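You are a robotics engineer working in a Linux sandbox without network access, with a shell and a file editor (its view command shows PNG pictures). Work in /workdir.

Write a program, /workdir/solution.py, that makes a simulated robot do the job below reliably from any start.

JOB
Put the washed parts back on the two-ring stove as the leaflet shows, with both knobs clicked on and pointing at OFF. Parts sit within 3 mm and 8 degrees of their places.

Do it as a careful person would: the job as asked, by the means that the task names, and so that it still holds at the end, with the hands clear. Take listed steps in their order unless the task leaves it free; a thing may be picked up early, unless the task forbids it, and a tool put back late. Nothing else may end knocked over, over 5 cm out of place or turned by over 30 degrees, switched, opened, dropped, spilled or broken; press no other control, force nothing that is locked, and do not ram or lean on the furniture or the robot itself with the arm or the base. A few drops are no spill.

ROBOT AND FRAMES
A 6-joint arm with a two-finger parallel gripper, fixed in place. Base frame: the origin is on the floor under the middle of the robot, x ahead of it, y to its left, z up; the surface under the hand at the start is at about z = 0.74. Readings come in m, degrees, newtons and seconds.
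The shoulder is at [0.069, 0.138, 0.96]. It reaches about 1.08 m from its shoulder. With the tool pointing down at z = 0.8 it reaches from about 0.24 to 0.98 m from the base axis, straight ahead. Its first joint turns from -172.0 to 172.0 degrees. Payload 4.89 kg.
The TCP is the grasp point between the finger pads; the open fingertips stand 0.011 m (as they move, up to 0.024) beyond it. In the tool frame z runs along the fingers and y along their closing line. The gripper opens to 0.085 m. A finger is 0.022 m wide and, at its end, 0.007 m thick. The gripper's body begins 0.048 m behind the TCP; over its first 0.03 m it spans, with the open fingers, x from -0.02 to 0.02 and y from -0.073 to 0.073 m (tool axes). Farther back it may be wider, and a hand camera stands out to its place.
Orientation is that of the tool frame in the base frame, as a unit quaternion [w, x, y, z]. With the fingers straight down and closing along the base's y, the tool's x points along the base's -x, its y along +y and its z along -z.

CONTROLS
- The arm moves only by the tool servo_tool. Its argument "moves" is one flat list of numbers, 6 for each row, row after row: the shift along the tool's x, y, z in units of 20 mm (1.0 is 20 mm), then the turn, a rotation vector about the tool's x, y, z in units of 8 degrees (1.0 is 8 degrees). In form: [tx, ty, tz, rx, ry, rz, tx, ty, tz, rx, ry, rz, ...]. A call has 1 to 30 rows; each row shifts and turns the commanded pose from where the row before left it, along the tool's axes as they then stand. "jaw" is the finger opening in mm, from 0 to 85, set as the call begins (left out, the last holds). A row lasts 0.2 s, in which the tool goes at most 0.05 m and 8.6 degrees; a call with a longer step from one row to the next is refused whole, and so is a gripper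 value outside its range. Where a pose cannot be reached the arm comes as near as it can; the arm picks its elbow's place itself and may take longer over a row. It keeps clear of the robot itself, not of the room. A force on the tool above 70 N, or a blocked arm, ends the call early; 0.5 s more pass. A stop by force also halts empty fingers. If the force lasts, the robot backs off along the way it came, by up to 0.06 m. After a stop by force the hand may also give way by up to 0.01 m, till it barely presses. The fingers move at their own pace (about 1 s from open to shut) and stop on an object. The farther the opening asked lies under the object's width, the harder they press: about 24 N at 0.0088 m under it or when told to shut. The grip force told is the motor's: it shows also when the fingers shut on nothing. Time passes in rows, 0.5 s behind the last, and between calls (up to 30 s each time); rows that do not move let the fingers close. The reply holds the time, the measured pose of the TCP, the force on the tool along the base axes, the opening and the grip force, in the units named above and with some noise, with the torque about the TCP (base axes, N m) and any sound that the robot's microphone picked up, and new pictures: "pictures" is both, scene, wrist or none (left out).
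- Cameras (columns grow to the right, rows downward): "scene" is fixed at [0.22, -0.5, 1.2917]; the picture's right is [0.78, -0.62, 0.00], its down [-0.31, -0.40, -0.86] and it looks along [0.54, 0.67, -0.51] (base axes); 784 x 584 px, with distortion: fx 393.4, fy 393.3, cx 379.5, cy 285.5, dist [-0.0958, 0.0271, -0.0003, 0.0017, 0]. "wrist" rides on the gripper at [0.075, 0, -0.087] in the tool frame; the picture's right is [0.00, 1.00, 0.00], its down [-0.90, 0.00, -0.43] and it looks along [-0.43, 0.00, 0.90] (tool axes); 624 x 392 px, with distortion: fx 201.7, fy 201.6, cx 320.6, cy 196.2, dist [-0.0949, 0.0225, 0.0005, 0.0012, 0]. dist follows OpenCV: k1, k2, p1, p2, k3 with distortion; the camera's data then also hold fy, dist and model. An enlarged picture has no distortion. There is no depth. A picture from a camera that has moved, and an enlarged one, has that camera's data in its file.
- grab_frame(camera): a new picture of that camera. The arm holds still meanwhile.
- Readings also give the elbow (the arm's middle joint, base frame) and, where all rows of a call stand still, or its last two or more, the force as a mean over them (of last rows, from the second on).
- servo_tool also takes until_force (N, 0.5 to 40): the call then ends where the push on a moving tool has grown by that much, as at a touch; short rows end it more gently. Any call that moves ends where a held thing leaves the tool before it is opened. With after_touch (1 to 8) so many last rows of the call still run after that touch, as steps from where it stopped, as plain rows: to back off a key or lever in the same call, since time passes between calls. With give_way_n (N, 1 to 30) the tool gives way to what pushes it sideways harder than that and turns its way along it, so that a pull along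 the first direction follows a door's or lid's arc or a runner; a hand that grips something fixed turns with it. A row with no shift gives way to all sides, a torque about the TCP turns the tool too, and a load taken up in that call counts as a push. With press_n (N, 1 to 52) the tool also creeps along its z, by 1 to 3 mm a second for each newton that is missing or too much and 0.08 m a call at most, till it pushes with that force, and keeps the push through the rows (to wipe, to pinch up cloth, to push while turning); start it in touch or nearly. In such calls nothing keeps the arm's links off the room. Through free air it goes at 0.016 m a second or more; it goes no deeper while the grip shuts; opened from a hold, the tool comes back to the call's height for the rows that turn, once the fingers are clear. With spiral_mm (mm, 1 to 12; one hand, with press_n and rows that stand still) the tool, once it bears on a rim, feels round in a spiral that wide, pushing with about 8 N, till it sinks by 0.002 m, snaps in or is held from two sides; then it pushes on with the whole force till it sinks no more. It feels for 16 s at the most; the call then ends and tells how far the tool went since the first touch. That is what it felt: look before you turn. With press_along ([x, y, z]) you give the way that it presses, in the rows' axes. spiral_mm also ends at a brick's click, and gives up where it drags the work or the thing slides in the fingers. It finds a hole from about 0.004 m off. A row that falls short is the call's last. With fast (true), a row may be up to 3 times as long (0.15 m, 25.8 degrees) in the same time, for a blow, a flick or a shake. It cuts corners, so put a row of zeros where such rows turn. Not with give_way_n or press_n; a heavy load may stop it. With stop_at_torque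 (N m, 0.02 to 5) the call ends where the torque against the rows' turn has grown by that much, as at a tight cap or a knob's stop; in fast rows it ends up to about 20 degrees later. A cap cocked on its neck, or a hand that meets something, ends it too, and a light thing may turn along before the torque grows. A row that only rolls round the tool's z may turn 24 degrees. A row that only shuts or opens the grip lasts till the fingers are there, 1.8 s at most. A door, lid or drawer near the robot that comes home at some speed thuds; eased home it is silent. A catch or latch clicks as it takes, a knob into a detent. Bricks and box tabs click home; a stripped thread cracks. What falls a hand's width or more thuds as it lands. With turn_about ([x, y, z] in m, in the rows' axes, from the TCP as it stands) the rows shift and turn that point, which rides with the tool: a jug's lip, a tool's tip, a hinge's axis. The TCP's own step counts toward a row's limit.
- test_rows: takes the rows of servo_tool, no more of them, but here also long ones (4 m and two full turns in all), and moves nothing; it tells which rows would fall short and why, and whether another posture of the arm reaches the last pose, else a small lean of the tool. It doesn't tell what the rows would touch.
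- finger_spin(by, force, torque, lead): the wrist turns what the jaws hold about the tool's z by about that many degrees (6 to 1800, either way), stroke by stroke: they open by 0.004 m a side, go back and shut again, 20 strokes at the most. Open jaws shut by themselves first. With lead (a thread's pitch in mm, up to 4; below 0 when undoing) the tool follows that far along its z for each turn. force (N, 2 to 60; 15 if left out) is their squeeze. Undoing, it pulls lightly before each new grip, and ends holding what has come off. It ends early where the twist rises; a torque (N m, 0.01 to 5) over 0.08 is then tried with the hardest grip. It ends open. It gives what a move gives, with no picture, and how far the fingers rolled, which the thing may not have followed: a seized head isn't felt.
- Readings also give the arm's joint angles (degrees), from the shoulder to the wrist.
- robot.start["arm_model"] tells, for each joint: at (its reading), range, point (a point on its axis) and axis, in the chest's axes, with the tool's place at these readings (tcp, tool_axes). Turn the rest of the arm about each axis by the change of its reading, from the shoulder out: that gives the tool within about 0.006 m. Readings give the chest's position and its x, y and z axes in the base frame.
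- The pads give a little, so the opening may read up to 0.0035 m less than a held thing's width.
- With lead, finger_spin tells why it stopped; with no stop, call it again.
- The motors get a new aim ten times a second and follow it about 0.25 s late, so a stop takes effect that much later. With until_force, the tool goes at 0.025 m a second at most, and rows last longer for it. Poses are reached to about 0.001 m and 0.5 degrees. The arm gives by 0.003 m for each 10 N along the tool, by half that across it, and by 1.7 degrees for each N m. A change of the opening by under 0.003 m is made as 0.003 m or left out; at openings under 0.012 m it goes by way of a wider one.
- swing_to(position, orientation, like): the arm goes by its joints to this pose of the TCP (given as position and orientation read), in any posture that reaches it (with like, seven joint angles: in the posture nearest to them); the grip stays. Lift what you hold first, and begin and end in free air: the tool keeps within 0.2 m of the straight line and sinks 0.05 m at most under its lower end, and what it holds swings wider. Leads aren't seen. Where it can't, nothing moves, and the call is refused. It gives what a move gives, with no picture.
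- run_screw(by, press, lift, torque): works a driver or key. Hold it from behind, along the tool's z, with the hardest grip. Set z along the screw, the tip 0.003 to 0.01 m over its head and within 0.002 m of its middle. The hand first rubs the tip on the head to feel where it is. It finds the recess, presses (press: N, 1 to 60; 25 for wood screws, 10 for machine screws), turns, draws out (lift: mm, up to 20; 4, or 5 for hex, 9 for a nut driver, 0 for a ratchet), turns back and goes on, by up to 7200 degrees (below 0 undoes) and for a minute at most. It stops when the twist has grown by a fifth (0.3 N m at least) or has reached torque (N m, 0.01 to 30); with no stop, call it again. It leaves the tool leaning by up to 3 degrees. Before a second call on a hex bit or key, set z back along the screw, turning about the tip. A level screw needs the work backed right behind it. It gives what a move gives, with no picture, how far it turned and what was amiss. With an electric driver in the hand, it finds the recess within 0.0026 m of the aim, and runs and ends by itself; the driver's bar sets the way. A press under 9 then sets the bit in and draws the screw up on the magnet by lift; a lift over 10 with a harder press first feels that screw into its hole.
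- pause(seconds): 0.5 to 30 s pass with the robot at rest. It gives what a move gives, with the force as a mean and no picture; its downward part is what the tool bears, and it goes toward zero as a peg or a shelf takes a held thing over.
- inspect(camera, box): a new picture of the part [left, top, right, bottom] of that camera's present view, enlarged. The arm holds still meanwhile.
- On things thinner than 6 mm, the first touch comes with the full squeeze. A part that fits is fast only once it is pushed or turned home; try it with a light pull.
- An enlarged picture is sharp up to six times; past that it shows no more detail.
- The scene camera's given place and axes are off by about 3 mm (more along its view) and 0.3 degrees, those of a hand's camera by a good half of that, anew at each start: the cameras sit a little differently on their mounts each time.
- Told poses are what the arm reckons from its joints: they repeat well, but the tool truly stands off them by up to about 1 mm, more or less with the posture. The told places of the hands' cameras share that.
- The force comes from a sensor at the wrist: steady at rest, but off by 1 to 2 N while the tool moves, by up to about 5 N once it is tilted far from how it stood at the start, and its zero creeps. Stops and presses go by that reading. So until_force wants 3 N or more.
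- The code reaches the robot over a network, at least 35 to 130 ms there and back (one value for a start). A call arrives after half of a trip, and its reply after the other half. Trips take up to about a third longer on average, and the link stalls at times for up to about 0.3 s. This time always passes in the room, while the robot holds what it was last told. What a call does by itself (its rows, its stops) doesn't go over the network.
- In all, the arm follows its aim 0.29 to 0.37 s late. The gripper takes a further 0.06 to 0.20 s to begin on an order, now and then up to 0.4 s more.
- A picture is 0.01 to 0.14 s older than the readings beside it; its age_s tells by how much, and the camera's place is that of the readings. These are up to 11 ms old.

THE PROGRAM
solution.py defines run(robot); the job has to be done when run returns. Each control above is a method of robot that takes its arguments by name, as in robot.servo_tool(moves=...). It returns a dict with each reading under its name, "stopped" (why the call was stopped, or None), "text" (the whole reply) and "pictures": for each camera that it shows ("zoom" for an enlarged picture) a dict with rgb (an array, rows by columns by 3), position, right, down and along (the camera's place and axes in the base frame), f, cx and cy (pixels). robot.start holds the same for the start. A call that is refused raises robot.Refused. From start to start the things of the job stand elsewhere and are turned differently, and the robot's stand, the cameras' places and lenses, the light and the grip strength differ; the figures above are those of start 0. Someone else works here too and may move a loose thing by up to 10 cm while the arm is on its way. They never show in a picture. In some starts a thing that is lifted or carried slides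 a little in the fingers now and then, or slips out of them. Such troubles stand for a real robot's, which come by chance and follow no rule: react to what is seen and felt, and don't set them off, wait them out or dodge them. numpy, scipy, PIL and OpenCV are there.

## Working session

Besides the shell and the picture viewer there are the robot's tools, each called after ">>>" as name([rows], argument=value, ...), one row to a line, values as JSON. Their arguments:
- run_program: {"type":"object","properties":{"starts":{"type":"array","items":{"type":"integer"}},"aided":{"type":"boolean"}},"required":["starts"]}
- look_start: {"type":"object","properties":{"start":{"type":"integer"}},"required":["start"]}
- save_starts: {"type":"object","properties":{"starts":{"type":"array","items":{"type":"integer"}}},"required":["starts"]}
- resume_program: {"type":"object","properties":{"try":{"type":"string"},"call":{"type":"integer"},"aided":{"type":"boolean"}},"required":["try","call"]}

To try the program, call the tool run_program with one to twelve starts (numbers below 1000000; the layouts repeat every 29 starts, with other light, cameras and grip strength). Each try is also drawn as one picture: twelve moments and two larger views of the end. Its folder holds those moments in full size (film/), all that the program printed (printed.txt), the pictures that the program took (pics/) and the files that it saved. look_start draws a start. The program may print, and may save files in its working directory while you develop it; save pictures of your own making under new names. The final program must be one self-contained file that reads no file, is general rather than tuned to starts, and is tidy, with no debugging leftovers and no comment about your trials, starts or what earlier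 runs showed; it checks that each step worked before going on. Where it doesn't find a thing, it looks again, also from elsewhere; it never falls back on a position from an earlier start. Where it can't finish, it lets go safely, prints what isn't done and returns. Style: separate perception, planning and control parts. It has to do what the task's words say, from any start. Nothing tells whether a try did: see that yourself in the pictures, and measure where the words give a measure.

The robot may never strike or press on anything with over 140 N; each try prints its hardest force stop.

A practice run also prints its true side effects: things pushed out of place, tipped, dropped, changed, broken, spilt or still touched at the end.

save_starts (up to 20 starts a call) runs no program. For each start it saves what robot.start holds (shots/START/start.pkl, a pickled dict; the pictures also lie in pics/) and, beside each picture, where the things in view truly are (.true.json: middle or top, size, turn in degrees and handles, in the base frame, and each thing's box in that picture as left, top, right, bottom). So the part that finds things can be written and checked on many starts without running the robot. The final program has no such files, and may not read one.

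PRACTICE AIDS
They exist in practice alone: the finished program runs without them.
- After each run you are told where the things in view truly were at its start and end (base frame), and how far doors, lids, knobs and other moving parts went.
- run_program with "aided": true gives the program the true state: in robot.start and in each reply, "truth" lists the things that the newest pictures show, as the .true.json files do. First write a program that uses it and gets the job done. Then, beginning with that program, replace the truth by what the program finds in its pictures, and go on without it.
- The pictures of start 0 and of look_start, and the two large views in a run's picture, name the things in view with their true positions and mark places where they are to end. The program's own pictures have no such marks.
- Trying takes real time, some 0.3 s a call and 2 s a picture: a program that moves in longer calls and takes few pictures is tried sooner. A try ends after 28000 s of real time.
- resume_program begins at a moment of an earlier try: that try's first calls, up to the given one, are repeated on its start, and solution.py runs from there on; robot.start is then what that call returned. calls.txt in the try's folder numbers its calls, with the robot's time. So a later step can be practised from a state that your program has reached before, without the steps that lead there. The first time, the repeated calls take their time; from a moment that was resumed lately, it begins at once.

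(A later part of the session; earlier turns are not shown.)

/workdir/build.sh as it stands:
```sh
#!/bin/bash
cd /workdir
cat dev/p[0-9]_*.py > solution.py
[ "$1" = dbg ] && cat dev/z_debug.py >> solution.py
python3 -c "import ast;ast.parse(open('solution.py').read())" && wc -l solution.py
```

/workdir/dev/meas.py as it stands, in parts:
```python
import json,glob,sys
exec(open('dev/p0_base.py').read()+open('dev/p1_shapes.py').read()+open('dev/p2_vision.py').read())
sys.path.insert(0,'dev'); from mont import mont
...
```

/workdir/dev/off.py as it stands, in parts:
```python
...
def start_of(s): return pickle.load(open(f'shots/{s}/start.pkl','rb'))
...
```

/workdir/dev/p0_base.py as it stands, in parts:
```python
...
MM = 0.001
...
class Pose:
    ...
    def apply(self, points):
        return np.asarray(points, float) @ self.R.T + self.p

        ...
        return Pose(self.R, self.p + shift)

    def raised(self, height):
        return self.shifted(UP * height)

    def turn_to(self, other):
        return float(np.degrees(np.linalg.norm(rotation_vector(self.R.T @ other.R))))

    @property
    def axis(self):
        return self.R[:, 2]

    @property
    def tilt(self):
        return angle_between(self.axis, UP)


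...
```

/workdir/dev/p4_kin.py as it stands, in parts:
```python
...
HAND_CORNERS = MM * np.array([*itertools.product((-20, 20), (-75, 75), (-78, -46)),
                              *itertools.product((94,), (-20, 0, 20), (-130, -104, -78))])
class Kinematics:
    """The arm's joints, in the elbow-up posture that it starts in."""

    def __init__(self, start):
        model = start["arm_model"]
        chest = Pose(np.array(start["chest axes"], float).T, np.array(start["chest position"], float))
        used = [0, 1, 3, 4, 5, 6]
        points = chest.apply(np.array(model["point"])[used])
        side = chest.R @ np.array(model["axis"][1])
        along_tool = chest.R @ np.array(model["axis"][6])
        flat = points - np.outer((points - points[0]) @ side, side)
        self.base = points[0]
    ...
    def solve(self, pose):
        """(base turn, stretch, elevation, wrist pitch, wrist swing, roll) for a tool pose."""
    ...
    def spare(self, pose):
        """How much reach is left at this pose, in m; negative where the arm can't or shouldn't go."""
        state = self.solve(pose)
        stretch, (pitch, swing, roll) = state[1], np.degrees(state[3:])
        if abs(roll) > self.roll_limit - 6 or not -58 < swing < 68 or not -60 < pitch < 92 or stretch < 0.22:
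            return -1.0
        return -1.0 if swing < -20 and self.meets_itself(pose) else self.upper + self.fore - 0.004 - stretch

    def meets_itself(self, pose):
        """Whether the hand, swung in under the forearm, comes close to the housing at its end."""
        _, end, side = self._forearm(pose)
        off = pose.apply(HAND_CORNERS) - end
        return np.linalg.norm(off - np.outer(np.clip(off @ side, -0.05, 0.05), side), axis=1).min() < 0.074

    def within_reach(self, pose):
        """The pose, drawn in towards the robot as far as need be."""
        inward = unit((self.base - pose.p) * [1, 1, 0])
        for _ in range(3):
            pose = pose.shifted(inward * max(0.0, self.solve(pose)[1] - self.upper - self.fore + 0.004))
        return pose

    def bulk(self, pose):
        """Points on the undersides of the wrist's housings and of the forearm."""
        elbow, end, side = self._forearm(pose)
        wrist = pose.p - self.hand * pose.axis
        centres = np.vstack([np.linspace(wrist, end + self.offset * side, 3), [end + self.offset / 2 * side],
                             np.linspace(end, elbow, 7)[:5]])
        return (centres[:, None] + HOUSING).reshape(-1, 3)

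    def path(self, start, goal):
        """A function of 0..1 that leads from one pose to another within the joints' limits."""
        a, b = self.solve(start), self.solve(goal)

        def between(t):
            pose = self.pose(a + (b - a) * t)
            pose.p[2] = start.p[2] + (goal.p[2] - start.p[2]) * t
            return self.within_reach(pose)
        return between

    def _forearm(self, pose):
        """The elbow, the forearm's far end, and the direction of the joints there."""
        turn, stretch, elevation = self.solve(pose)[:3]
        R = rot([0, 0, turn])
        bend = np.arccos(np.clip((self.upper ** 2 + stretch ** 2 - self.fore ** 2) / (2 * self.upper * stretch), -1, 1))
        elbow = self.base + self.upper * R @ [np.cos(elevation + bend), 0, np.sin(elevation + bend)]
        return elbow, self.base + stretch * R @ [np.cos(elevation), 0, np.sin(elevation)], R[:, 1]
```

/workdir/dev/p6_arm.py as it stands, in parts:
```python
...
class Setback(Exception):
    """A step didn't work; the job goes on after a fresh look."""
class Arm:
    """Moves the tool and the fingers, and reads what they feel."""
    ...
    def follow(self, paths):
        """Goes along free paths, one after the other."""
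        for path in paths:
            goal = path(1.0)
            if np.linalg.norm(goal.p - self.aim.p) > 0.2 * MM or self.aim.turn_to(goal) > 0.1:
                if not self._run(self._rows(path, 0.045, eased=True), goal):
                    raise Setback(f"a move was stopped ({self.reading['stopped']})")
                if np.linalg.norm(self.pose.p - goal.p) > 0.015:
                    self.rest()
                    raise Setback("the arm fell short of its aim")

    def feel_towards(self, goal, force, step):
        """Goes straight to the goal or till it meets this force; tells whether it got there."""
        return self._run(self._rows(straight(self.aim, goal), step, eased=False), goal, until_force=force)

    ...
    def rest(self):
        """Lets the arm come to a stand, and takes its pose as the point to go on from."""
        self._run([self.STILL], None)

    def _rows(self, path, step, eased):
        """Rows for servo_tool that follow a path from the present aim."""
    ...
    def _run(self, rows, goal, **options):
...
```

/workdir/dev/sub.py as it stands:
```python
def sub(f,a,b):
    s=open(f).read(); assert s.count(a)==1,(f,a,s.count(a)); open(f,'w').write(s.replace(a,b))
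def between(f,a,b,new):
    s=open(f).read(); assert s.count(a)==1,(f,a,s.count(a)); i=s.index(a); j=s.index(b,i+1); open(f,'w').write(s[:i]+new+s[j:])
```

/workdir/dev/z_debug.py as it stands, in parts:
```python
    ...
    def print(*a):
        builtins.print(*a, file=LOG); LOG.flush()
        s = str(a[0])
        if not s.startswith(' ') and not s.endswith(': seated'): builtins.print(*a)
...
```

```bash
cd /workdir && python3 - <<'E'
exec(open('dev/sub.py').read())
f='dev/p4_kin.py'
sub(f,'''        a, b = self.solve(start), self.solve(goal)

        def between(t):
            pose = self.pose(a + (b - a) * t)
''','''        states = np.linspace(self.solve(start), self.solve(goal), 21)
        if any(self.meets_itself(state) for state in states[1:-1]):
            a, b = states[[0, -1]]
            a[4], b[4] = np.maximum([a[4], b[4]], np.radians(self.SAFE_SWING))
            states = np.vstack([np.linspace(states[0], a, 5, endpoint=False), np.linspace(a, b, 10, endpoint=False),
                                np.linspace(b, states[-1], 6)])

        def between(t):
            pose = self.pose([np.interp(t, np.linspace(0, 1, len(states)), column) for column in states.T])
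''')
sub(f,'''    """The arm's joints, in the elbow-up posture that it starts in."""
''','''    """The arm's joints, in the elbow-up posture that it starts in."""
    SAFE_SWING = -24            # degrees; swung in farther, the hand comes under the forearm
''')
sub(f,'''        return -1.0 if swing < -20 and self.meets_itself(pose) else self.upper + self.fore - 0.004 - stretch
''','''        return -1.0 if self.meets_itself(state) else self.upper + self.fore - 0.004 - stretch
''')
between(f,'    def meets_itself(self, pose):','    def within_reach','''    def meets_itself(self, state):
        """Whether the hand comes close to the housing at the forearm's end."""
        if np.degrees(state[4]) >= self.SAFE_SWING:
            return False
        _, end, side = self._forearm(state)
        off = self.pose(state).apply(HAND_CORNERS) - end
        return np.linalg.norm(off - np.outer(np.clip(off @ side, -0.05, 0.05), side), axis=1).min() < 0.074

''')
sub(f,'elbow, end, side = self._forearm(pose)','elbow, end, side = self._forearm(self.solve(pose))')
sub(f,'def _forearm(self, pose):','def _forearm(self, state):')
sub(f,'turn, stretch, elevation = self.solve(pose)[:3]','turn, stretch, elevation = state[:3]')
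sub('dev/p0_base.py','''    @property
    def axis(self):''','''    def is_near(self, other, distance, degrees):
        return np.linalg.norm(self.p - other.p) <= distance and self.turn_to(other) <= degrees

    @property
    def axis(self):''')
between('dev/p6_arm.py','            if np.linalg.norm(goal.p - self.aim.p) > 0.2 * MM','    def feel_towards','''            if self.aim.is_near(goal, 0.2 * MM, 0.1):
                continue
            if not self._run(self._rows(path, 0.045, eased=True), goal):
                raise Setback(f"a move was stopped ({self.reading['stopped']})")
            if not self.pose.is_near(goal, 3 * MM, 1.5):
                self.rest()
            if not self.pose.is_near(goal, 15 * MM, 4):
                raise Setback("the arm fell short of its aim")

''')
E
./build.sh; awk 'length>120{print FILENAME": "FNR": "length}' dev/p[0-9]_*.py; sed -n 30,56p dev/p6_arm.py; python3 - <<'E'
exec(open('dev/off.py').read())
st=start_of(11); k=Kinematics(st)
rng=np.random.default_rng(0)
class R_: start=st
arm=Arm(R_)
def rnd():
    while True:
        s=[rng.uniform(-0.6,1.0),rng.uniform(0.45,0.8),rng.uniform(-0.1,0.25),*np.radians([rng.uniform(-30,60),rng.uniform(-58,30),rng.uniform(-165,165)])]
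        p=k.pose(s)
        if k.spare(p)>0: return p
def gap(state):
    _, end, side = k._forearm(state); off = k.pose(state).apply(HAND_CORNERS) - end
    return np.linalg.norm(off - np.outer(np.clip(off @ side, -0.05, 0.05), side), axis=1).min()
mx=np.zeros(2); worst=[]; t=time.time()
for i in range(500):
    a,b=rnd(),rnd(); b=b.raised(a.p[2]-b.p[2])
    if k.spare(b)<0: continue
    path=k.path(a,b); arm.aim=a
    rows=np.array(arm._rows(path,0.045,True))
    mx=np.maximum(mx,[np.linalg.norm(rows[:,:3],axis=1).max()*20,np.linalg.norm(rows[:,3:],axis=1).max()*8])
    assert path(0).is_near(a,1e-4,0.01) and path(1).is_near(b,1e-4,0.01)
    worst.append(min(gap(k.solve(path(t))) for t in np.linspace(0,1,60)))
print('largest step mm/deg',mx,'least gap',np.sort(worst)[:5],len(worst))
E
```

```text
2026 solution.py
    def upward_force(self):
        return self.reading["force"][2]

    def holds(self, grip):
        return -3.7 < self.reading["width"] / MM - grip.width < 2.5

    def follow(self, paths):
        """Goes along free paths, one after the other."""
        for path in paths:
            goal = path(1.0)
            if self.aim.is_near(goal, 0.2 * MM, 0.1):
                continue
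            if not self._run(self._rows(path, 0.045, eased=True), goal):
                raise Setback(f"a move was stopped ({self.reading['stopped']})")
            if not self.pose.is_near(goal, 3 * MM, 1.5):
                self.rest()
            if not self.pose.is_near(goal, 15 * MM, 4):
                raise Setback("the arm fell short of its aim")

    def feel_towards(self, goal, force, step):
        """Goes straight to the goal or till it meets this force; tells whether it got there."""
        return self._run(self._rows(straight(self.aim, goal), step, eased=False), goal, until_force=force)

    def press_down(self, force, spiral=None):
        """Pushes straight down, feeling round for the hole if asked to, and then takes the load off again."""
        unloaded = self.upward_force
        options = {"spiral_mm": spiral} if spiral else {}
largest step mm/deg [45.04294517  7.52107978] least gap [0.07404034 0.07409726 0.0744484  0.07468256 0.07471625] 492
```

```bash
cd /workdir && cat > dev/z_watch.py <<'E'


def _watch():
    orig = Arm._run
    def run_(s, rows, goal, **k):
        start = s.pose
        r = orig(s, rows, goal, **k)
        F = np.array(s.reading['force'])
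        short = goal is not None and r and not s.pose.is_near(goal, 0.003, 1.5)
        if short or 'out of reach' in s.reading['text'] or (np.linalg.norm(F) > 6 and 'press_n' not in k):
            kin = Kinematics(s.robot.start)
            print('  WATCH', s.reading['time'], list(k), 'from', np.round(start.p*1000).tolist(), 'goal', goal and np.round(goal.p*1000).tolist(), 'got', np.round(s.pose.p*1000).tolist(), 'turn', goal and round(s.pose.turn_to(goal),1), 'state', np.round(np.degrees(kin.solve(s.pose)[3:])).tolist(), 'F', F.tolist(), 'w', s.reading['width'], [l for l in s.reading['text'].splitlines() if 'reach' in l])
        return r
    Arm._run = run_


_watch()
E
./build.sh dbg && cat dev/z_watch.py >> solution.py
```

```text
2101 solution.py
```

>>> run_program(starts=[301,336,315,324,318,325], aided=true)

```text
start 301: the program ran to its end; ended at 523 s after 329 calls; force stops 0; side effects: none; picture: runs/023_start301/film.png
truly, at the start (base frame, m): two-ring stove middle [0.775, 0.28, 0.786], turned -90.0 degrees; drip pan middle [0.63, 0.56, 0.758], turned -90.0 degrees; large burner middle [0.792, 0.746, 0.759], turned 158.0 degrees; large flame ring middle [0.608, 0.723, 0.758], turned 78.0 degrees; large burner cover middle [0.605, 0.445, 0.758], turned -90.0 degrees; pan support middle [0.805, 0.575, 0.781], turned -101.0 degrees; drip pan middle [0.612, -0.006, 0.758], turned -15.0 degrees; small burner middle [0.7, -0.155, 0.768], turned 6.0 degrees; small flame ring middle [0.608, -0.17, 0.755], turned 159.0 degrees; small burner cover middle [0.605, 0.115, 0.758], turned -90.0 degrees; pan support middle [0.85, -0.039, 0.781], turned -16.0 degrees; coffee pot trivet middle [0.605, 0.28, 0.759], turned -90.0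 degrees; gas knob middle [0.616, 0.365, 0.763], turned -175.0 degrees; gas knob middle [0.605, 0.195, 0.763], turned -65.0 degrees
truly, at the end (base frame, m): two-ring stove middle [0.775, 0.28, 0.786], turned -90.0 degrees; drip pan middle [0.803, 0.368, 0.813], turned -105.0 degrees; large burner middle [0.803, 0.368, 0.824], turned 137.0 degrees; large flame ring middle [0.803, 0.368, 0.84], turned 54.0 degrees; large burner cover middle [0.803, 0.368, 0.847], turned -106.0 degrees; pan support middle [0.804, 0.368, 0.836], turned -90.0 degrees; drip pan middle [0.803, 0.192, 0.813], turned 0.0 degrees; small burner middle [0.803, 0.192, 0.824], turned 37.0 degrees; small flame ring middle [0.803, 0.192, 0.84], turned -150.0 degrees; small burner cover middle [0.803, 0.192, 0.847], turned -75.0 degrees; pan support middle [0.804, 0.192, 0.836], turned 0.0 degrees; coffee pot trivet middle [0.803, 0.192, 0.867], turned -105.0 degrees; gas knob middle [0.695, 0.368, 0.821], turned -90.0 degrees; gas knob middle [0.695, 0.192, 0.821], turned -90.0 degrees
truly, parts that move: churn crank turns from 0 (shut) to 360 (open) degrees: 0 at the start, 0 to 0 on the way, 0 at the end
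All parts are back on the stove.

start 336: the program ran to its end; ended at 659 s after 423 calls; force stops 0; side effects: none; picture: runs/023_start336/film.png
truly, at the start (base frame, m): two-ring stove middle [0.775, 0.23, 0.786], turned -90.0 degrees; drip pan middle [0.63, 0.51, 0.758], turned -90.0 degrees; large burner middle [0.622, 0.703, 0.756], turned -92.0 degrees; large flame ring middle [0.605, 0.63, 0.758], turned -90.0 degrees; large burner cover middle [0.605, 0.395, 0.758], turned -90.0 degrees; pan support middle [0.805, 0.525, 0.781], turned -101.0 degrees; drip pan middle [0.614, -0.072, 0.758], turned 110.0 degrees; small burner middle [0.749, -0.272, 0.756], turned -21.0 degrees; small flame ring middle [0.642, -0.217, 0.756], turned 7.0 degrees; small burner cover middle [0.605, 0.065, 0.758], turned -90.0 degrees; pan support middle [0.881, -0.068, 0.781], turned 57.0 degrees; coffee pot trivet middle [0.568, 0.235, 0.759], turned -60.0 degrees; gas knob middle [0.605, 0.315, 0.763], turned -115.0 degrees; gas knob middle [0.618, 0.157, 0.763], turned 81.0 degrees; stove parts board middle [0.73, 0.23, 0.75], turned -90.0 degrees
truly, at the end (base frame, m): two-ring stove middle [0.775, 0.23, 0.786], turned -90.0 degrees; drip pan middle [0.803, 0.318, 0.813], turned -104.0 degrees; large burner middle [0.803, 0.318, 0.824], turned -122.0 degrees; large flame ring middle [0.803, 0.318, 0.84], turned -121.0 degrees; large burner cover middle [0.803, 0.318, 0.847], turned -105.0 degrees; pan support middle [0.804, 0.318, 0.836], turned -90.0 degrees; drip pan middle [0.803, 0.142, 0.813], turned 140.0 degrees; small burner middle [0.803, 0.142, 0.824], turned 179.0 degrees; small flame ring middle [0.803, 0.142, 0.84],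 turned 75.0 degrees; small burner cover middle [0.803, 0.142, 0.847], turned -90.0 degrees; pan support middle [0.804, 0.142, 0.836], turned 90.0 degrees; coffee pot trivet middle [0.804, 0.142, 0.867], turned -91.0 degrees; gas knob middle [0.695, 0.318, 0.821], turned -90.0 degrees; gas knob middle [0.695, 0.142, 0.821], turned -90.0 degrees; stove parts board middle [0.73, 0.23, 0.75], turned -90.0 degrees
truly, parts that move: churn crank turns from 0 (shut) to 360 (open) degrees: 0 at the start, 0 to 0 on the way, 0 at the end; churn paddle turns from 0 (shut) to 360 (open) degrees: 0 at the start, 0 to 0 on the way, 0 at the end
left drip pan: the fingers met something on the way down
left large cover: the part is no longer where it was
All parts are back on the stove.

start 315: the program ran to its end; ended at 502 s after 322 calls; force stops 0; side effects: none; picture: runs/023_start315/film.png
truly, at the start (base frame, m): two-ring stove middle [0.825, 0.08, 0.786], turned -90.0 degrees; drip pan middle [0.68, 0.36, 0.758], turned -90.0 degrees; large burner middle [0.748, 0.543, 0.759], turned -107.0 degrees; large flame ring middle [0.628, 0.491, 0.758], turned 170.0 degrees; large burner cover middle [0.655, 0.245, 0.758], turned -90.0 degrees; pan support middle [0.855, 0.375, 0.781], turned -101.0 degrees; drip pan middle [0.705, -0.194, 0.758], turned 179.0 degrees; small burner middle [0.712, -0.393, 0.756], turned 118.0 degrees; small flame ring middle [0.651, -0.303, 0.758], turned 104.0 degrees; small burner cover middle [0.655, -0.085, 0.758], turned -90.0 degrees; pan support middle [0.9, -0.306, 0.781], turned -122.0 degrees; coffee pot trivet middle [0.655, 0.08, 0.759], turned -90.0 degrees; gas knob middle [0.635, 0.179, 0.763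], turned -79.0 degrees; gas knob middle [0.617, 0.01, 0.763], turned 12.0 degrees; churn crank middle [0.53, 0.725, 1.026], turned to 0.0 degrees (shut 0.0, open 360.0); churn paddle middle [0.53, 0.85, 0.927], turned to 0.0 degrees (shut 0.0, open 360.0)
truly, at the end (base frame, m): two-ring stove middle [0.825, 0.08, 0.786], turned -90.0 degrees; drip pan middle [0.853, 0.168, 0.813], turned -105.0 degrees; large burner middle [0.853, 0.168, 0.824], turned -136.0 degrees; large flame ring middle [0.853, 0.168, 0.84], turned 140.0 degrees; large burner cover middle [0.853, 0.168, 0.847], turned -93.0 degrees; pan support middle [0.853, 0.168, 0.836], turned -90.0 degrees; drip pan middle [0.853, -0.009, 0.813], turned -166.0 degrees; small burner middle [0.853, -0.008, 0.824], turned 149.0 degrees; small flame ring middle [0.854, -0.008, 0.84], turned 134.0 degrees; small burner cover middle [0.853, -0.008, 0.847], turned -75.0 degrees; pan support middle [0.853, -0.008, 0.836], turned -90.0 degrees; coffee pot trivet middle [0.853, -0.008, 0.867], turned -75.0 degrees; gas knob middle [0.745, 0.168, 0.821], turned -90.0 degrees; gas knob middle [0.745, -0.008, 0.821], turned -90.0 degrees; churn crank middle [0.53, 0.725, 1.026], turned to 0.0 degrees (shut 0.0, open 360.0); churn paddle middle [0.53, 0.85, 0.927], turned to 0.0 degrees (shut 0.0, open 360.0)
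truly, parts that move: churn crank turns from 0 (shut) to 360 (open) degrees: 0 at the start, 0 to 0 on the way, 0 at the end; churn paddle turns from 0 (shut) to 360 (open) degrees: 0 at the start, 0 to 0 on the way, 0 at the end
All parts are back on the stove.

start 324: the program ran to its end; ended at 511 s after 326 calls; force stops 0; side effects: none; picture: runs/023_start324/film.png
truly, at the start (base frame, m): two-ring stove middle [0.775, 0.23, 0.786], turned -90.0 degrees; drip pan middle [0.585, 0.521, 0.758], turned 170.0 degrees; large burner middle [0.713, 0.694, 0.759], turned -5.0 degrees; large flame ring middle [0.605, 0.63, 0.758], turned -90.0 degrees; large burner cover middle [0.605, 0.395, 0.758], turned -90.0 degrees; pan support middle [0.805, 0.525, 0.781], turned -101.0 degrees; drip pan middle [0.63, -0.05, 0.758], turned -90.0 degrees; small burner middle [0.757, -0.001, 0.768], turned -41.0 degrees; small flame ring middle [0.6, -0.224, 0.754], turned -152.0 degrees; small burner cover middle [0.576, 0.061, 0.758], turned -8.0 degrees; pan support middle [0.836, -0.148, 0.781], turned -5.0 degrees; coffee pot trivet middle [0.605, 0.23, 0.759], turned -90.0 degrees; gas knob middle [0.605, 0.315, 0.763], turned -115.0 degrees; gas knob middle [0.604, 0.136, 0.763], turned -105.0 degrees
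truly, at the end (base frame, m): two-ring stove middle [0.775, 0.23, 0.786], turned -90.0 degrees; drip pan middle [0.803, 0.318, 0.813], turned 155.0 degrees; large burner middle [0.803, 0.318, 0.824], turned -35.0 degrees; large flame ring middle [0.803, 0.318, 0.84], turned -120.0 degrees; large burner cover middle [0.803, 0.318, 0.847], turned -105.0 degrees; pan support middle [0.804, 0.318, 0.836], turned -90.0 degrees; drip pan middle [0.803, 0.142, 0.813], turned -76.0 degrees; small burner middle [0.803, 0.142, 0.824], turned -26.0 degrees; small flame ring middle [0.803, 0.142, 0.84], turned -98.0 degrees; small burner cover middle [0.803, 0.141, 0.847], turned 6.0 degrees; pan support middle [0.804, 0.142, 0.836], turned 0.0 degrees; coffee pot trivet middle [0.804, 0.142, 0.867], turned -105.0 degrees; gas knob middle [0.695, 0.318, 0.821], turned -90.0 degrees; gas knob middle [0.695, 0.142, 0.821], turned -90.0 degrees
truly, parts that move: churn crank turns from 0 (shut) to 360 (open) degrees: 0 at the start, 0 to 0 on the way, 0 at the end; churn paddle turns from 0 (shut) to 360 (open) degrees: 0 at the start, 0 to 0 on the way, 0 at the end
All parts are back on the stove.

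start 318: the program ran to its end; ended at 531 s after 365 calls; force stops 0; side effects: none; picture: runs/023_start318/film.png
truly, at the start (base frame, m): two-ring stove middle [0.825, 0.28, 0.786], turned -90.0 degrees; drip pan middle [0.68, 0.56, 0.758], turned -90.0 degrees; large burner middle [0.826, 0.733, 0.756], turned -35.0 degrees; large flame ring middle [0.655, 0.68, 0.758], turned -90.0 degrees; large burner cover middle [0.626, 0.449, 0.758], turned 76.0 degrees; pan support middle [0.855, 0.575, 0.781], turned -101.0 degrees; drip pan middle [0.643, -0.055, 0.758], turned 109.0 degrees; small burner middle [0.802, -0.156, 0.768], turned -70.0 degrees; small flame ring middle [0.685, -0.202, 0.746], turned -123.0 degrees; small burner cover middle [0.664, 0.12, 0.758], turned 137.0 degrees; pan support middle [0.855, -0.015, 0.781], turned -79.0 degrees; coffee pot trivet middle [0.655, 0.28, 0.759], turned -90.0 degrees; gas knob middle [0.655, 0.365, 0.763], turned -115.0 degrees; gas knob middle [0.624, 0.197, 0.763], turned -65.0 degrees
truly, at the end (base frame, m): two-ring stove middle [0.825, 0.28, 0.786], turned -90.0 degrees; drip pan middle [0.853, 0.368, 0.813], turned -106.0 degrees; large burner middle [0.852, 0.368, 0.824], turned -55.0 degrees; large flame ring middle [0.852, 0.368, 0.84], turned -114.0 degrees; large burner cover middle [0.853, 0.368, 0.847], turned 61.0 degrees; pan support middle [0.853, 0.368, 0.836], turned -90.0 degrees; drip pan middle [0.853, 0.193, 0.813], turned 125.0 degrees; small burner middle [0.853, 0.193, 0.824], turned -40.0 degrees; small flame ring middle [0.853, 0.193, 0.84], turned -92.0 degrees; small burner cover middle [0.853, 0.193, 0.847], turned 137.0 degrees; pan support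 middle [0.853, 0.192, 0.836], turned -90.0 degrees; coffee pot trivet middle [0.853, 0.192, 0.867], turned -75.0 degrees; gas knob middle [0.745, 0.368, 0.821], turned -90.0 degrees; gas knob middle [0.745, 0.192, 0.821], turned -90.0 degrees
truly, parts that move: churn crank turns from 0 (shut) to 360 (open) degrees: 0 at the start, 0 to 0 on the way, 0 at the end; churn paddle turns from 0 (shut) to 360 (open) degrees: 0 at the start, 0 to 0 on the way, 0 at the end
right small cover: the part didn't come up in the fingers
right pan support: the part didn't come up in the fingers
All parts are back on the stove.

start 325: the program ran to its end; ended at 675 s after 427 calls; force stops 0; side effects: none; picture: runs/023_start325/film.png
truly, at the start (base frame, m): two-ring stove middle [0.725, 0.28, 0.786], turned -90.0 degrees; drip pan middle [0.58, 0.56, 0.758], turned -90.0 degrees; large burner middle [0.627, 0.759, 0.756], turned 28.0 degrees; large flame ring middle [0.535, 0.677, 0.758], turned 28.0 degrees; large burner cover middle [0.555, 0.445, 0.758], turned -90.0 degrees; pan support middle [0.742, 0.579, 0.781], turned -85.0 degrees; drip pan middle [0.628, -0.022, 0.758], turned -1.0 degrees; small burner middle [0.653, -0.178, 0.758], turned 180.0 degrees; small flame ring middle [0.558, -0.204, 0.746], turned -12.0 degrees; small burner cover middle [0.555, 0.115, 0.758], turned -90.0 degrees; pan support middle [0.813, -0.042, 0.781], turned 46.0 degrees; coffee pot trivet middle [0.555, 0.28, 0.759], turned -90.0 degrees; gas knob middle [0.556, 0.378, 0.763], turned -77.0 degrees; gas knob middle [0.535, 0.198, 0.763], turned -11.0 degrees; stove parts board middle [0.68, 0.28, 0.75], turned -90.0 degrees
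truly, at the end (base frame, m): two-ring stove middle [0.725, 0.28, 0.786], turned -90.0 degrees; drip pan middle [0.753, 0.367, 0.813], turned -105.0 degrees; large burner middle [0.753, 0.368, 0.824], turned 8.0 degrees; large flame ring middle [0.753, 0.368, 0.84], turned -3.0 degrees; large burner cover middle [0.753, 0.368, 0.847], turned -103.0 degrees; pan support middle [0.753, 0.368, 0.836], turned -90.0 degrees; drip pan middle [0.754, 0.192, 0.813], turned 14.0 degrees; small burner middle [0.754, 0.192, 0.824], turned -110.0 degrees; small flame ring middle [0.754, 0.192, 0.84], turned 29.0 degrees; small burner cover middle [0.754, 0.192, 0.847], turned -73.0 degrees; pan support middle [0.754, 0.192, 0.836], turned 91.0 degrees; coffee pot trivet middle [0.753, 0.192, 0.867], turned -105.0 degrees; gas knob middle [0.645, 0.192, 0.821], turned -90.0 degrees; gas knob middle [0.645, 0.368, 0.821], turned -90.0 degrees; stove parts board middle [0.68, 0.28, 0.75], turned -90.0 degrees
truly, parts that move: churn crank turns from 0 (shut) to 360 (open) degrees: 0 at the start, 0 to 0 on the way, 0 at the end; churn paddle turns from 0 (shut) to 360 (open) degrees: 0 at the start, 0 to 0 on the way, 0 at the end
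left large burner: a move was stopped (stopped in row 7: the held thing left the tool; the commanded pose is now the measured one)
All parts are back on the stove.
```

```bash
cd /workdir && ./build.sh && for s in 301 336 315 324 318 325; do echo "== $s"; grep -h WATCH runs/023_start$s/log.txt | cut -c1-300; grep -c "heard: snap" runs/023_start$s/log.txt; grep -h "heard" runs/023_start$s/log.txt | grep -v snap | cut -c1-250; done; echo; grep -B6 -A10 "met something" runs/023_start336/log.txt | cut -c1-220; echo; grep -B6 -A30 "a move was stopped" runs/023_start325/log.txt | cut -c1-220
```

```text
2026 solution.py
== 301
  WATCH 105.2 [] from [695.0, 368.0, 848.0] goal None got [695.0, 368.0, 848.0] turn None state [1.0, 0.0, -160.0] F [-0.9, -0.1, 6.8] w 0.012 []
  WATCH 214.2 [] from [803.0, 192.0, 904.0] goal [742.0, 726.0, 867.0] got [742.0, 727.0, 871.0] turn 0.3 state [37.0, -11.0, 149.0] F [-0.3, -0.1, -0.9] w 0.0747 []
2
== 336
  WATCH 93.5 [] from [696.0, 318.0, 843.0] goal None got [696.0, 318.0, 843.0] turn None state [-0.0, 1.0, 15.0] F [-4.3, 0.6, 5.8] w 0.0121 []
  WATCH 130.7 [] from [696.0, 142.0, 843.0] goal None got [696.0, 142.0, 843.0] turn None state [0.0, -0.0, 1.0] F [-2.1, -0.1, 5.8] w 0.0121 []
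  WATCH 185.6 [] from [804.0, 318.0, 904.0] goal [615.0, -73.0, 858.0] got [616.0, -74.0, 860.0] turn 0.6 state [-0.0, -0.0, 19.0] F [-0.4, 0.6, -0.1] w 0.0599 []
  WATCH 265.3 [] from [802.0, 318.0, 909.0] goal [731.0, -326.0, 878.0] got [729.0, -326.0, 881.0] turn 0.3 state [-50.0, 28.0, 22.0] F [-0.1, -0.2, 2.6] w 0.0625 []
  WATCH 360.1 [] from [608.0, 631.0, 855.0] goal [606.0, 630.0, 844.0] got [608.0, 631.0, 842.0] turn 0.5 state [0.0, -0.0, -4.0] F [-0.4, -0.3, 1.0] w 0.074 []
2
== 315
  WATCH 93.2 [] from [746.0, 168.0, 843.0] goal None got [746.0, 168.0, 843.0] turn None state [0.0, -0.0, 3.0] F [-1.6, -0.2, 6.3] w 0.012 []
2
== 324
  WATCH 290.6 [] from [803.0, 316.0, 878.0] goal [803.0, 317.0, 879.0] got [803.0, 316.0, 876.0] turn 0.5 state [0.0, 0.0, 62.0] F [0.5, -0.1, -1.4] w 0.0561 []
2
== 318
  WATCH 64.4 [] from [658.0, 366.0, 864.0] goal [656.0, 366.0, 855.0] got [659.0, 366.0, 853.0] turn 0.2 state [0.0, -0.0, 46.0] F [0.2, -0.7, 0.4] w 0.0297 []
  WATCH 85.6 [] from [745.0, 368.0, 843.0] goal None got [745.0, 368.0, 843.0] turn None state [0.0, -0.0, 18.0] F [-2.0, -1.0, 8.2] w 0.012 []
  WATCH 115.6 [] from [747.0, 192.0, 842.0] goal None got [747.0, 192.0, 842.0] turn None state [0.0, 0.0, 4.0] F [-1.3, -0.9, 6.8] w 0.012 []
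2
== 325
  WATCH 162.8 [] from [648.0, 368.0, 848.0] goal None got [648.0, 368.0, 848.0] turn None state [-3.0, 2.0, 20.0] F [-0.3, 2.2, 6.8] w 0.012 []
  WATCH 443.9 [] from [727.0, 195.0, 912.0] goal [536.0, 677.0, 871.0] got [538.0, 678.0, 869.0] turn 0.6 state [0.0, -1.0, 12.0] F [0.3, -0.2, 0.0] w 0.0744 []
  WATCH 460.7 [] from [756.0, 367.0, 879.0] goal [754.0, 368.0, 880.0] got [756.0, 368.0, 877.0] turn 0.3 state [-0.0, 0.0, 11.0] F [0.5, 0.0, -1.0] w 0.0552 []
2

  pick drip pan l0 d2.0 a0 g9 w42 st0 yaw34 0.8s
    . 138s {'jaw': 60.0}  [] [695.5, 142.7, 913.6] [-0.6, -0.3, 0.9] w 0.0605
  review pic17 drip pan [630.7, 510.1, 757.9] t0 n2 s0.83 f0.99 m566 TRUE-EST [-0.7, -0.1, 0.1] t0 y-90.0 moved 0.3/0.0
  review pic17 large flame ring [605.7, 630.3, 758.5] t0 n2 s0.68 f1.00 m158 TRUE-EST [-0.7, -0.3, -0.5] t0 y-90.0 moved 0.3/0.0
  pick drip pan l0 d2.0 a0 g9 w42 st0 yaw32 0.2s
    . 147s {'until_force': 5} stopped in row 8: touch [] [630.3, 509.4, 782.6] [-0.5, -0.4, 2.0] w 0.0605
left drip pan: the fingers met something on the way down
  review pic18 LOST drip pan s0.07 f0.60 m-279
  review pic18 large burner [622.9, 703.1, 755.9] t0 n2 s0.74 f1.00 m296 TRUE-EST [-0.9, -0.1, 0.1] t0 y-92.0 moved 0.2/0.0
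  review pic18 large flame ring [605.8, 630.1, 758.5] t0 n3 s0.73 f1.00 m220 TRUE-EST [-0.8, -0.1, -0.5] t0 y-90.0 moved 0.2/0.0
  review pic18 large cover [605.8, 394.7, 758.4] t0 n3 s0.83 f0.70 m123 TRUE-EST [-0.8, 0.3, -0.4] t0 y-90.0 moved 0.0/0.0
  discover pic18 th=False 0.2s missing [] suspects [] 
      + drip pan [657.9, 522.5, 757.9] t0 n1 s0.89 f1.00 m677 TRUE-EST [-0.9, 0.5, 0.1] t0 y-89.0
  pick drip pan l0 d2.0 a0 g9 w42 st0 yaw2 0.2s
  review pic19 large flame ring [605.8, 630.1, 758.5] t0 n3 s0.64 f1.00 m180 TRUE-EST [-0.8, -0.1, -0.5] t0 y-90.0 moved 0.0/0.0
  review pic19 LOST large cover s0.30 f1.00 m-28
  review pic19 drip pan [657.6, 522.6, 757.9] t0 n2 s0.77 f0.99 m498 TRUE-EST [-0.6, 0.4, 0.1] t0 y-89.0 moved 0.3/0.0

  pick large burner l-10 d10.0 a0 g9 w56 st10 yaw63 0.9s
    . 263s {'jaw': 74.0}  [] [754.0, 191.6, 904.6] [0.4, -0.5, -0.1] w 0.0739
  review pic29 large burner [628.1, 759.3, 756.2] t0 n2 s0.86 f0.96 m370 TRUE-EST [-1.1, -0.3, -0.2] t0 y28.0 moved 0.6/0.0
  pick large burner l-10 d10.0 a0 g9 w56 st10 yaw56 0.3s
    . 277s {'jaw': 0.0}  [] [627.0, 758.9, 771.2] [0.4, -0.4, -0.3] w 0.0557
    . 283s {} stopped in row 7: the held thing left the tool; the commanded pose is now the measured one [] [726.3, 535.9, 868.3] [0.3, -0.3, -0.4] w 0.0
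left large burner: a move was stopped (stopped in row 7: the held thing left the tool; the commanded pose is now the measured one)
  review pic30 pan support [743.5, 578.1, 781.5] t0 n2 s0.81 f0.98 m974 TRUE-EST [-1.5, -1.1, -0.5] t0 y-84.0 moved 0.6/0.2
  discover pic30 th=False 0.4s missing [] suspects [] 
      + large burner [691.8, 703.8, 768.3] t180 n1 s0.64 f0.94 m141 TRUE-EST [-1.8, 0.2, -0.3] t180 y16.0
  stove_in [0.4, -0.4, -0.4] s0.82 L3.67
  stove_in [0.5, -0.4, -0.4] s0.82 L3.08
  seen pic31 left drip pan ('drip pan [754.3, 367.2, 812.8] t1 n1 s0.86 f1.00 m573 TRUE-EST [-1.3, -0.2, 0.2] t0 y-105.0', [0.5, 1.3])
  stove_in [0.8, 0.1, -0.2] s0.84 L3.70
  stove_in [0.8, 0.2, -0.2] s0.84 L3.10
  seen pic32 right drip pan ('drip pan [754.8, 191.7, 812.9] t1 n1 s0.89 f1.00 m620 TRUE-EST [-0.8, 0.3, 0.1] t0 y14.0', [0.2, 1.0])
  pick large burner l-125 d5.0 a-4 g9 w56 st55 yaw175 4.6s
    . 302s {'jaw': 74.0}  [] [691.0, 192.3, 1011.1] [0.2, 0.0, -0.3] w 0.0739
  review pic33 large burner [690.9, 703.5, 768.3] t180 n2 s0.74 f0.96 m198 TRUE-EST [-0.9, 0.5, -0.3] t180 y16.0 moved 1.0/0.0
  pick large burner l-125 d5.0 a-4 g9 w56 st55 yaw174 4.6s
    . 323s {'jaw': 0.0}  [] [680.1, 704.2, 775.6] [-0.8, 1.1, -1.2] w 0.0559
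  held pic34 s0.66 f0.35 m78 d [-0.1, -0.1, -0.1] [0.1, -0.1, 0.1] t70  TRUE-EST [-0.7, 0.9, -0.3] t70 y-50.0
    . 340s {'until_force': 3.5} stopped in row 14: touch [] [596.4, -5.2, 786.2] [-0.9, 0.5, -0.8] w 0.0559
    . 341s {'jaw': 74.0}  [] [596.3, -5.2, 786.2] [-1.0, 0.4, -1.4] w 0.0739
  review pic35 small flame ring [559.0, -204.7, 746.7] t0 n3 s0.85 f0.99 m211 TRUE-EST [-1.0, 0.7, -0.7] t0 y-12.0 moved 0.1/0.0
  review pic35 LOST large burner s0.14 f0.94 m-83
  discover pic35 th=False 0.2s missing [] suspects [] 
      + large burner [581.9, -6.4, 768.1] t0 n1 s0.75 f0.98 m314 TRUE-EST [-0.9, 0.4, -0.1] t0 y-22.0
  stove_in [0.1, -0.5, -0.5] s0.82 L3.69
  stove_in [0.1, -0.4, -0.5] s0.82 L3.08
  seen pic36 left drip pan ('drip pan [754.0, 367.2, 812.7] t1 n1 s0.86 f1.00 m571 TRUE-EST [-1.0, -0.2, 0.3] t0 y-105.0', [0.5, 1.2])
  stove_in [0.5, 0.3, -0.2] s0.85 L3.70
  stove_in [0.5, 0.3, -0.2] s0.84 L3.10
  seen pic37 right drip pan ('drip pan [754.5, 191.8, 812.9] t1 n1 s0.89 f1.00 m623 TRUE-EST [-0.5, 0.2, 0.1] t0 y14.0', [0.2, 0.8])
  pick large burner l0 d10.0 a0 g9 w56 st0 yaw-15 0.5s
  review pic38 large burner [581.9, -6.3, 768.1] t0 n2 s0.78 f0.96 m337 TRUE-EST [-0.9, 0.3, -0.1] t0 y-22.0 moved 0.1/0.0
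  pick large burner l0 d10.0 a0 g9 w56 st0 yaw-13 0.5s
```

```bash
cd /workdir && ./build.sh && grep -c -i -E "truth|debug|watch|open\(" solution.py; md5sum solution.py; cp solution.py dev/final_v2.py
```

```text
2026 solution.py
0
4e2618df4e789242ad2643474f5343f7  solution.py
```

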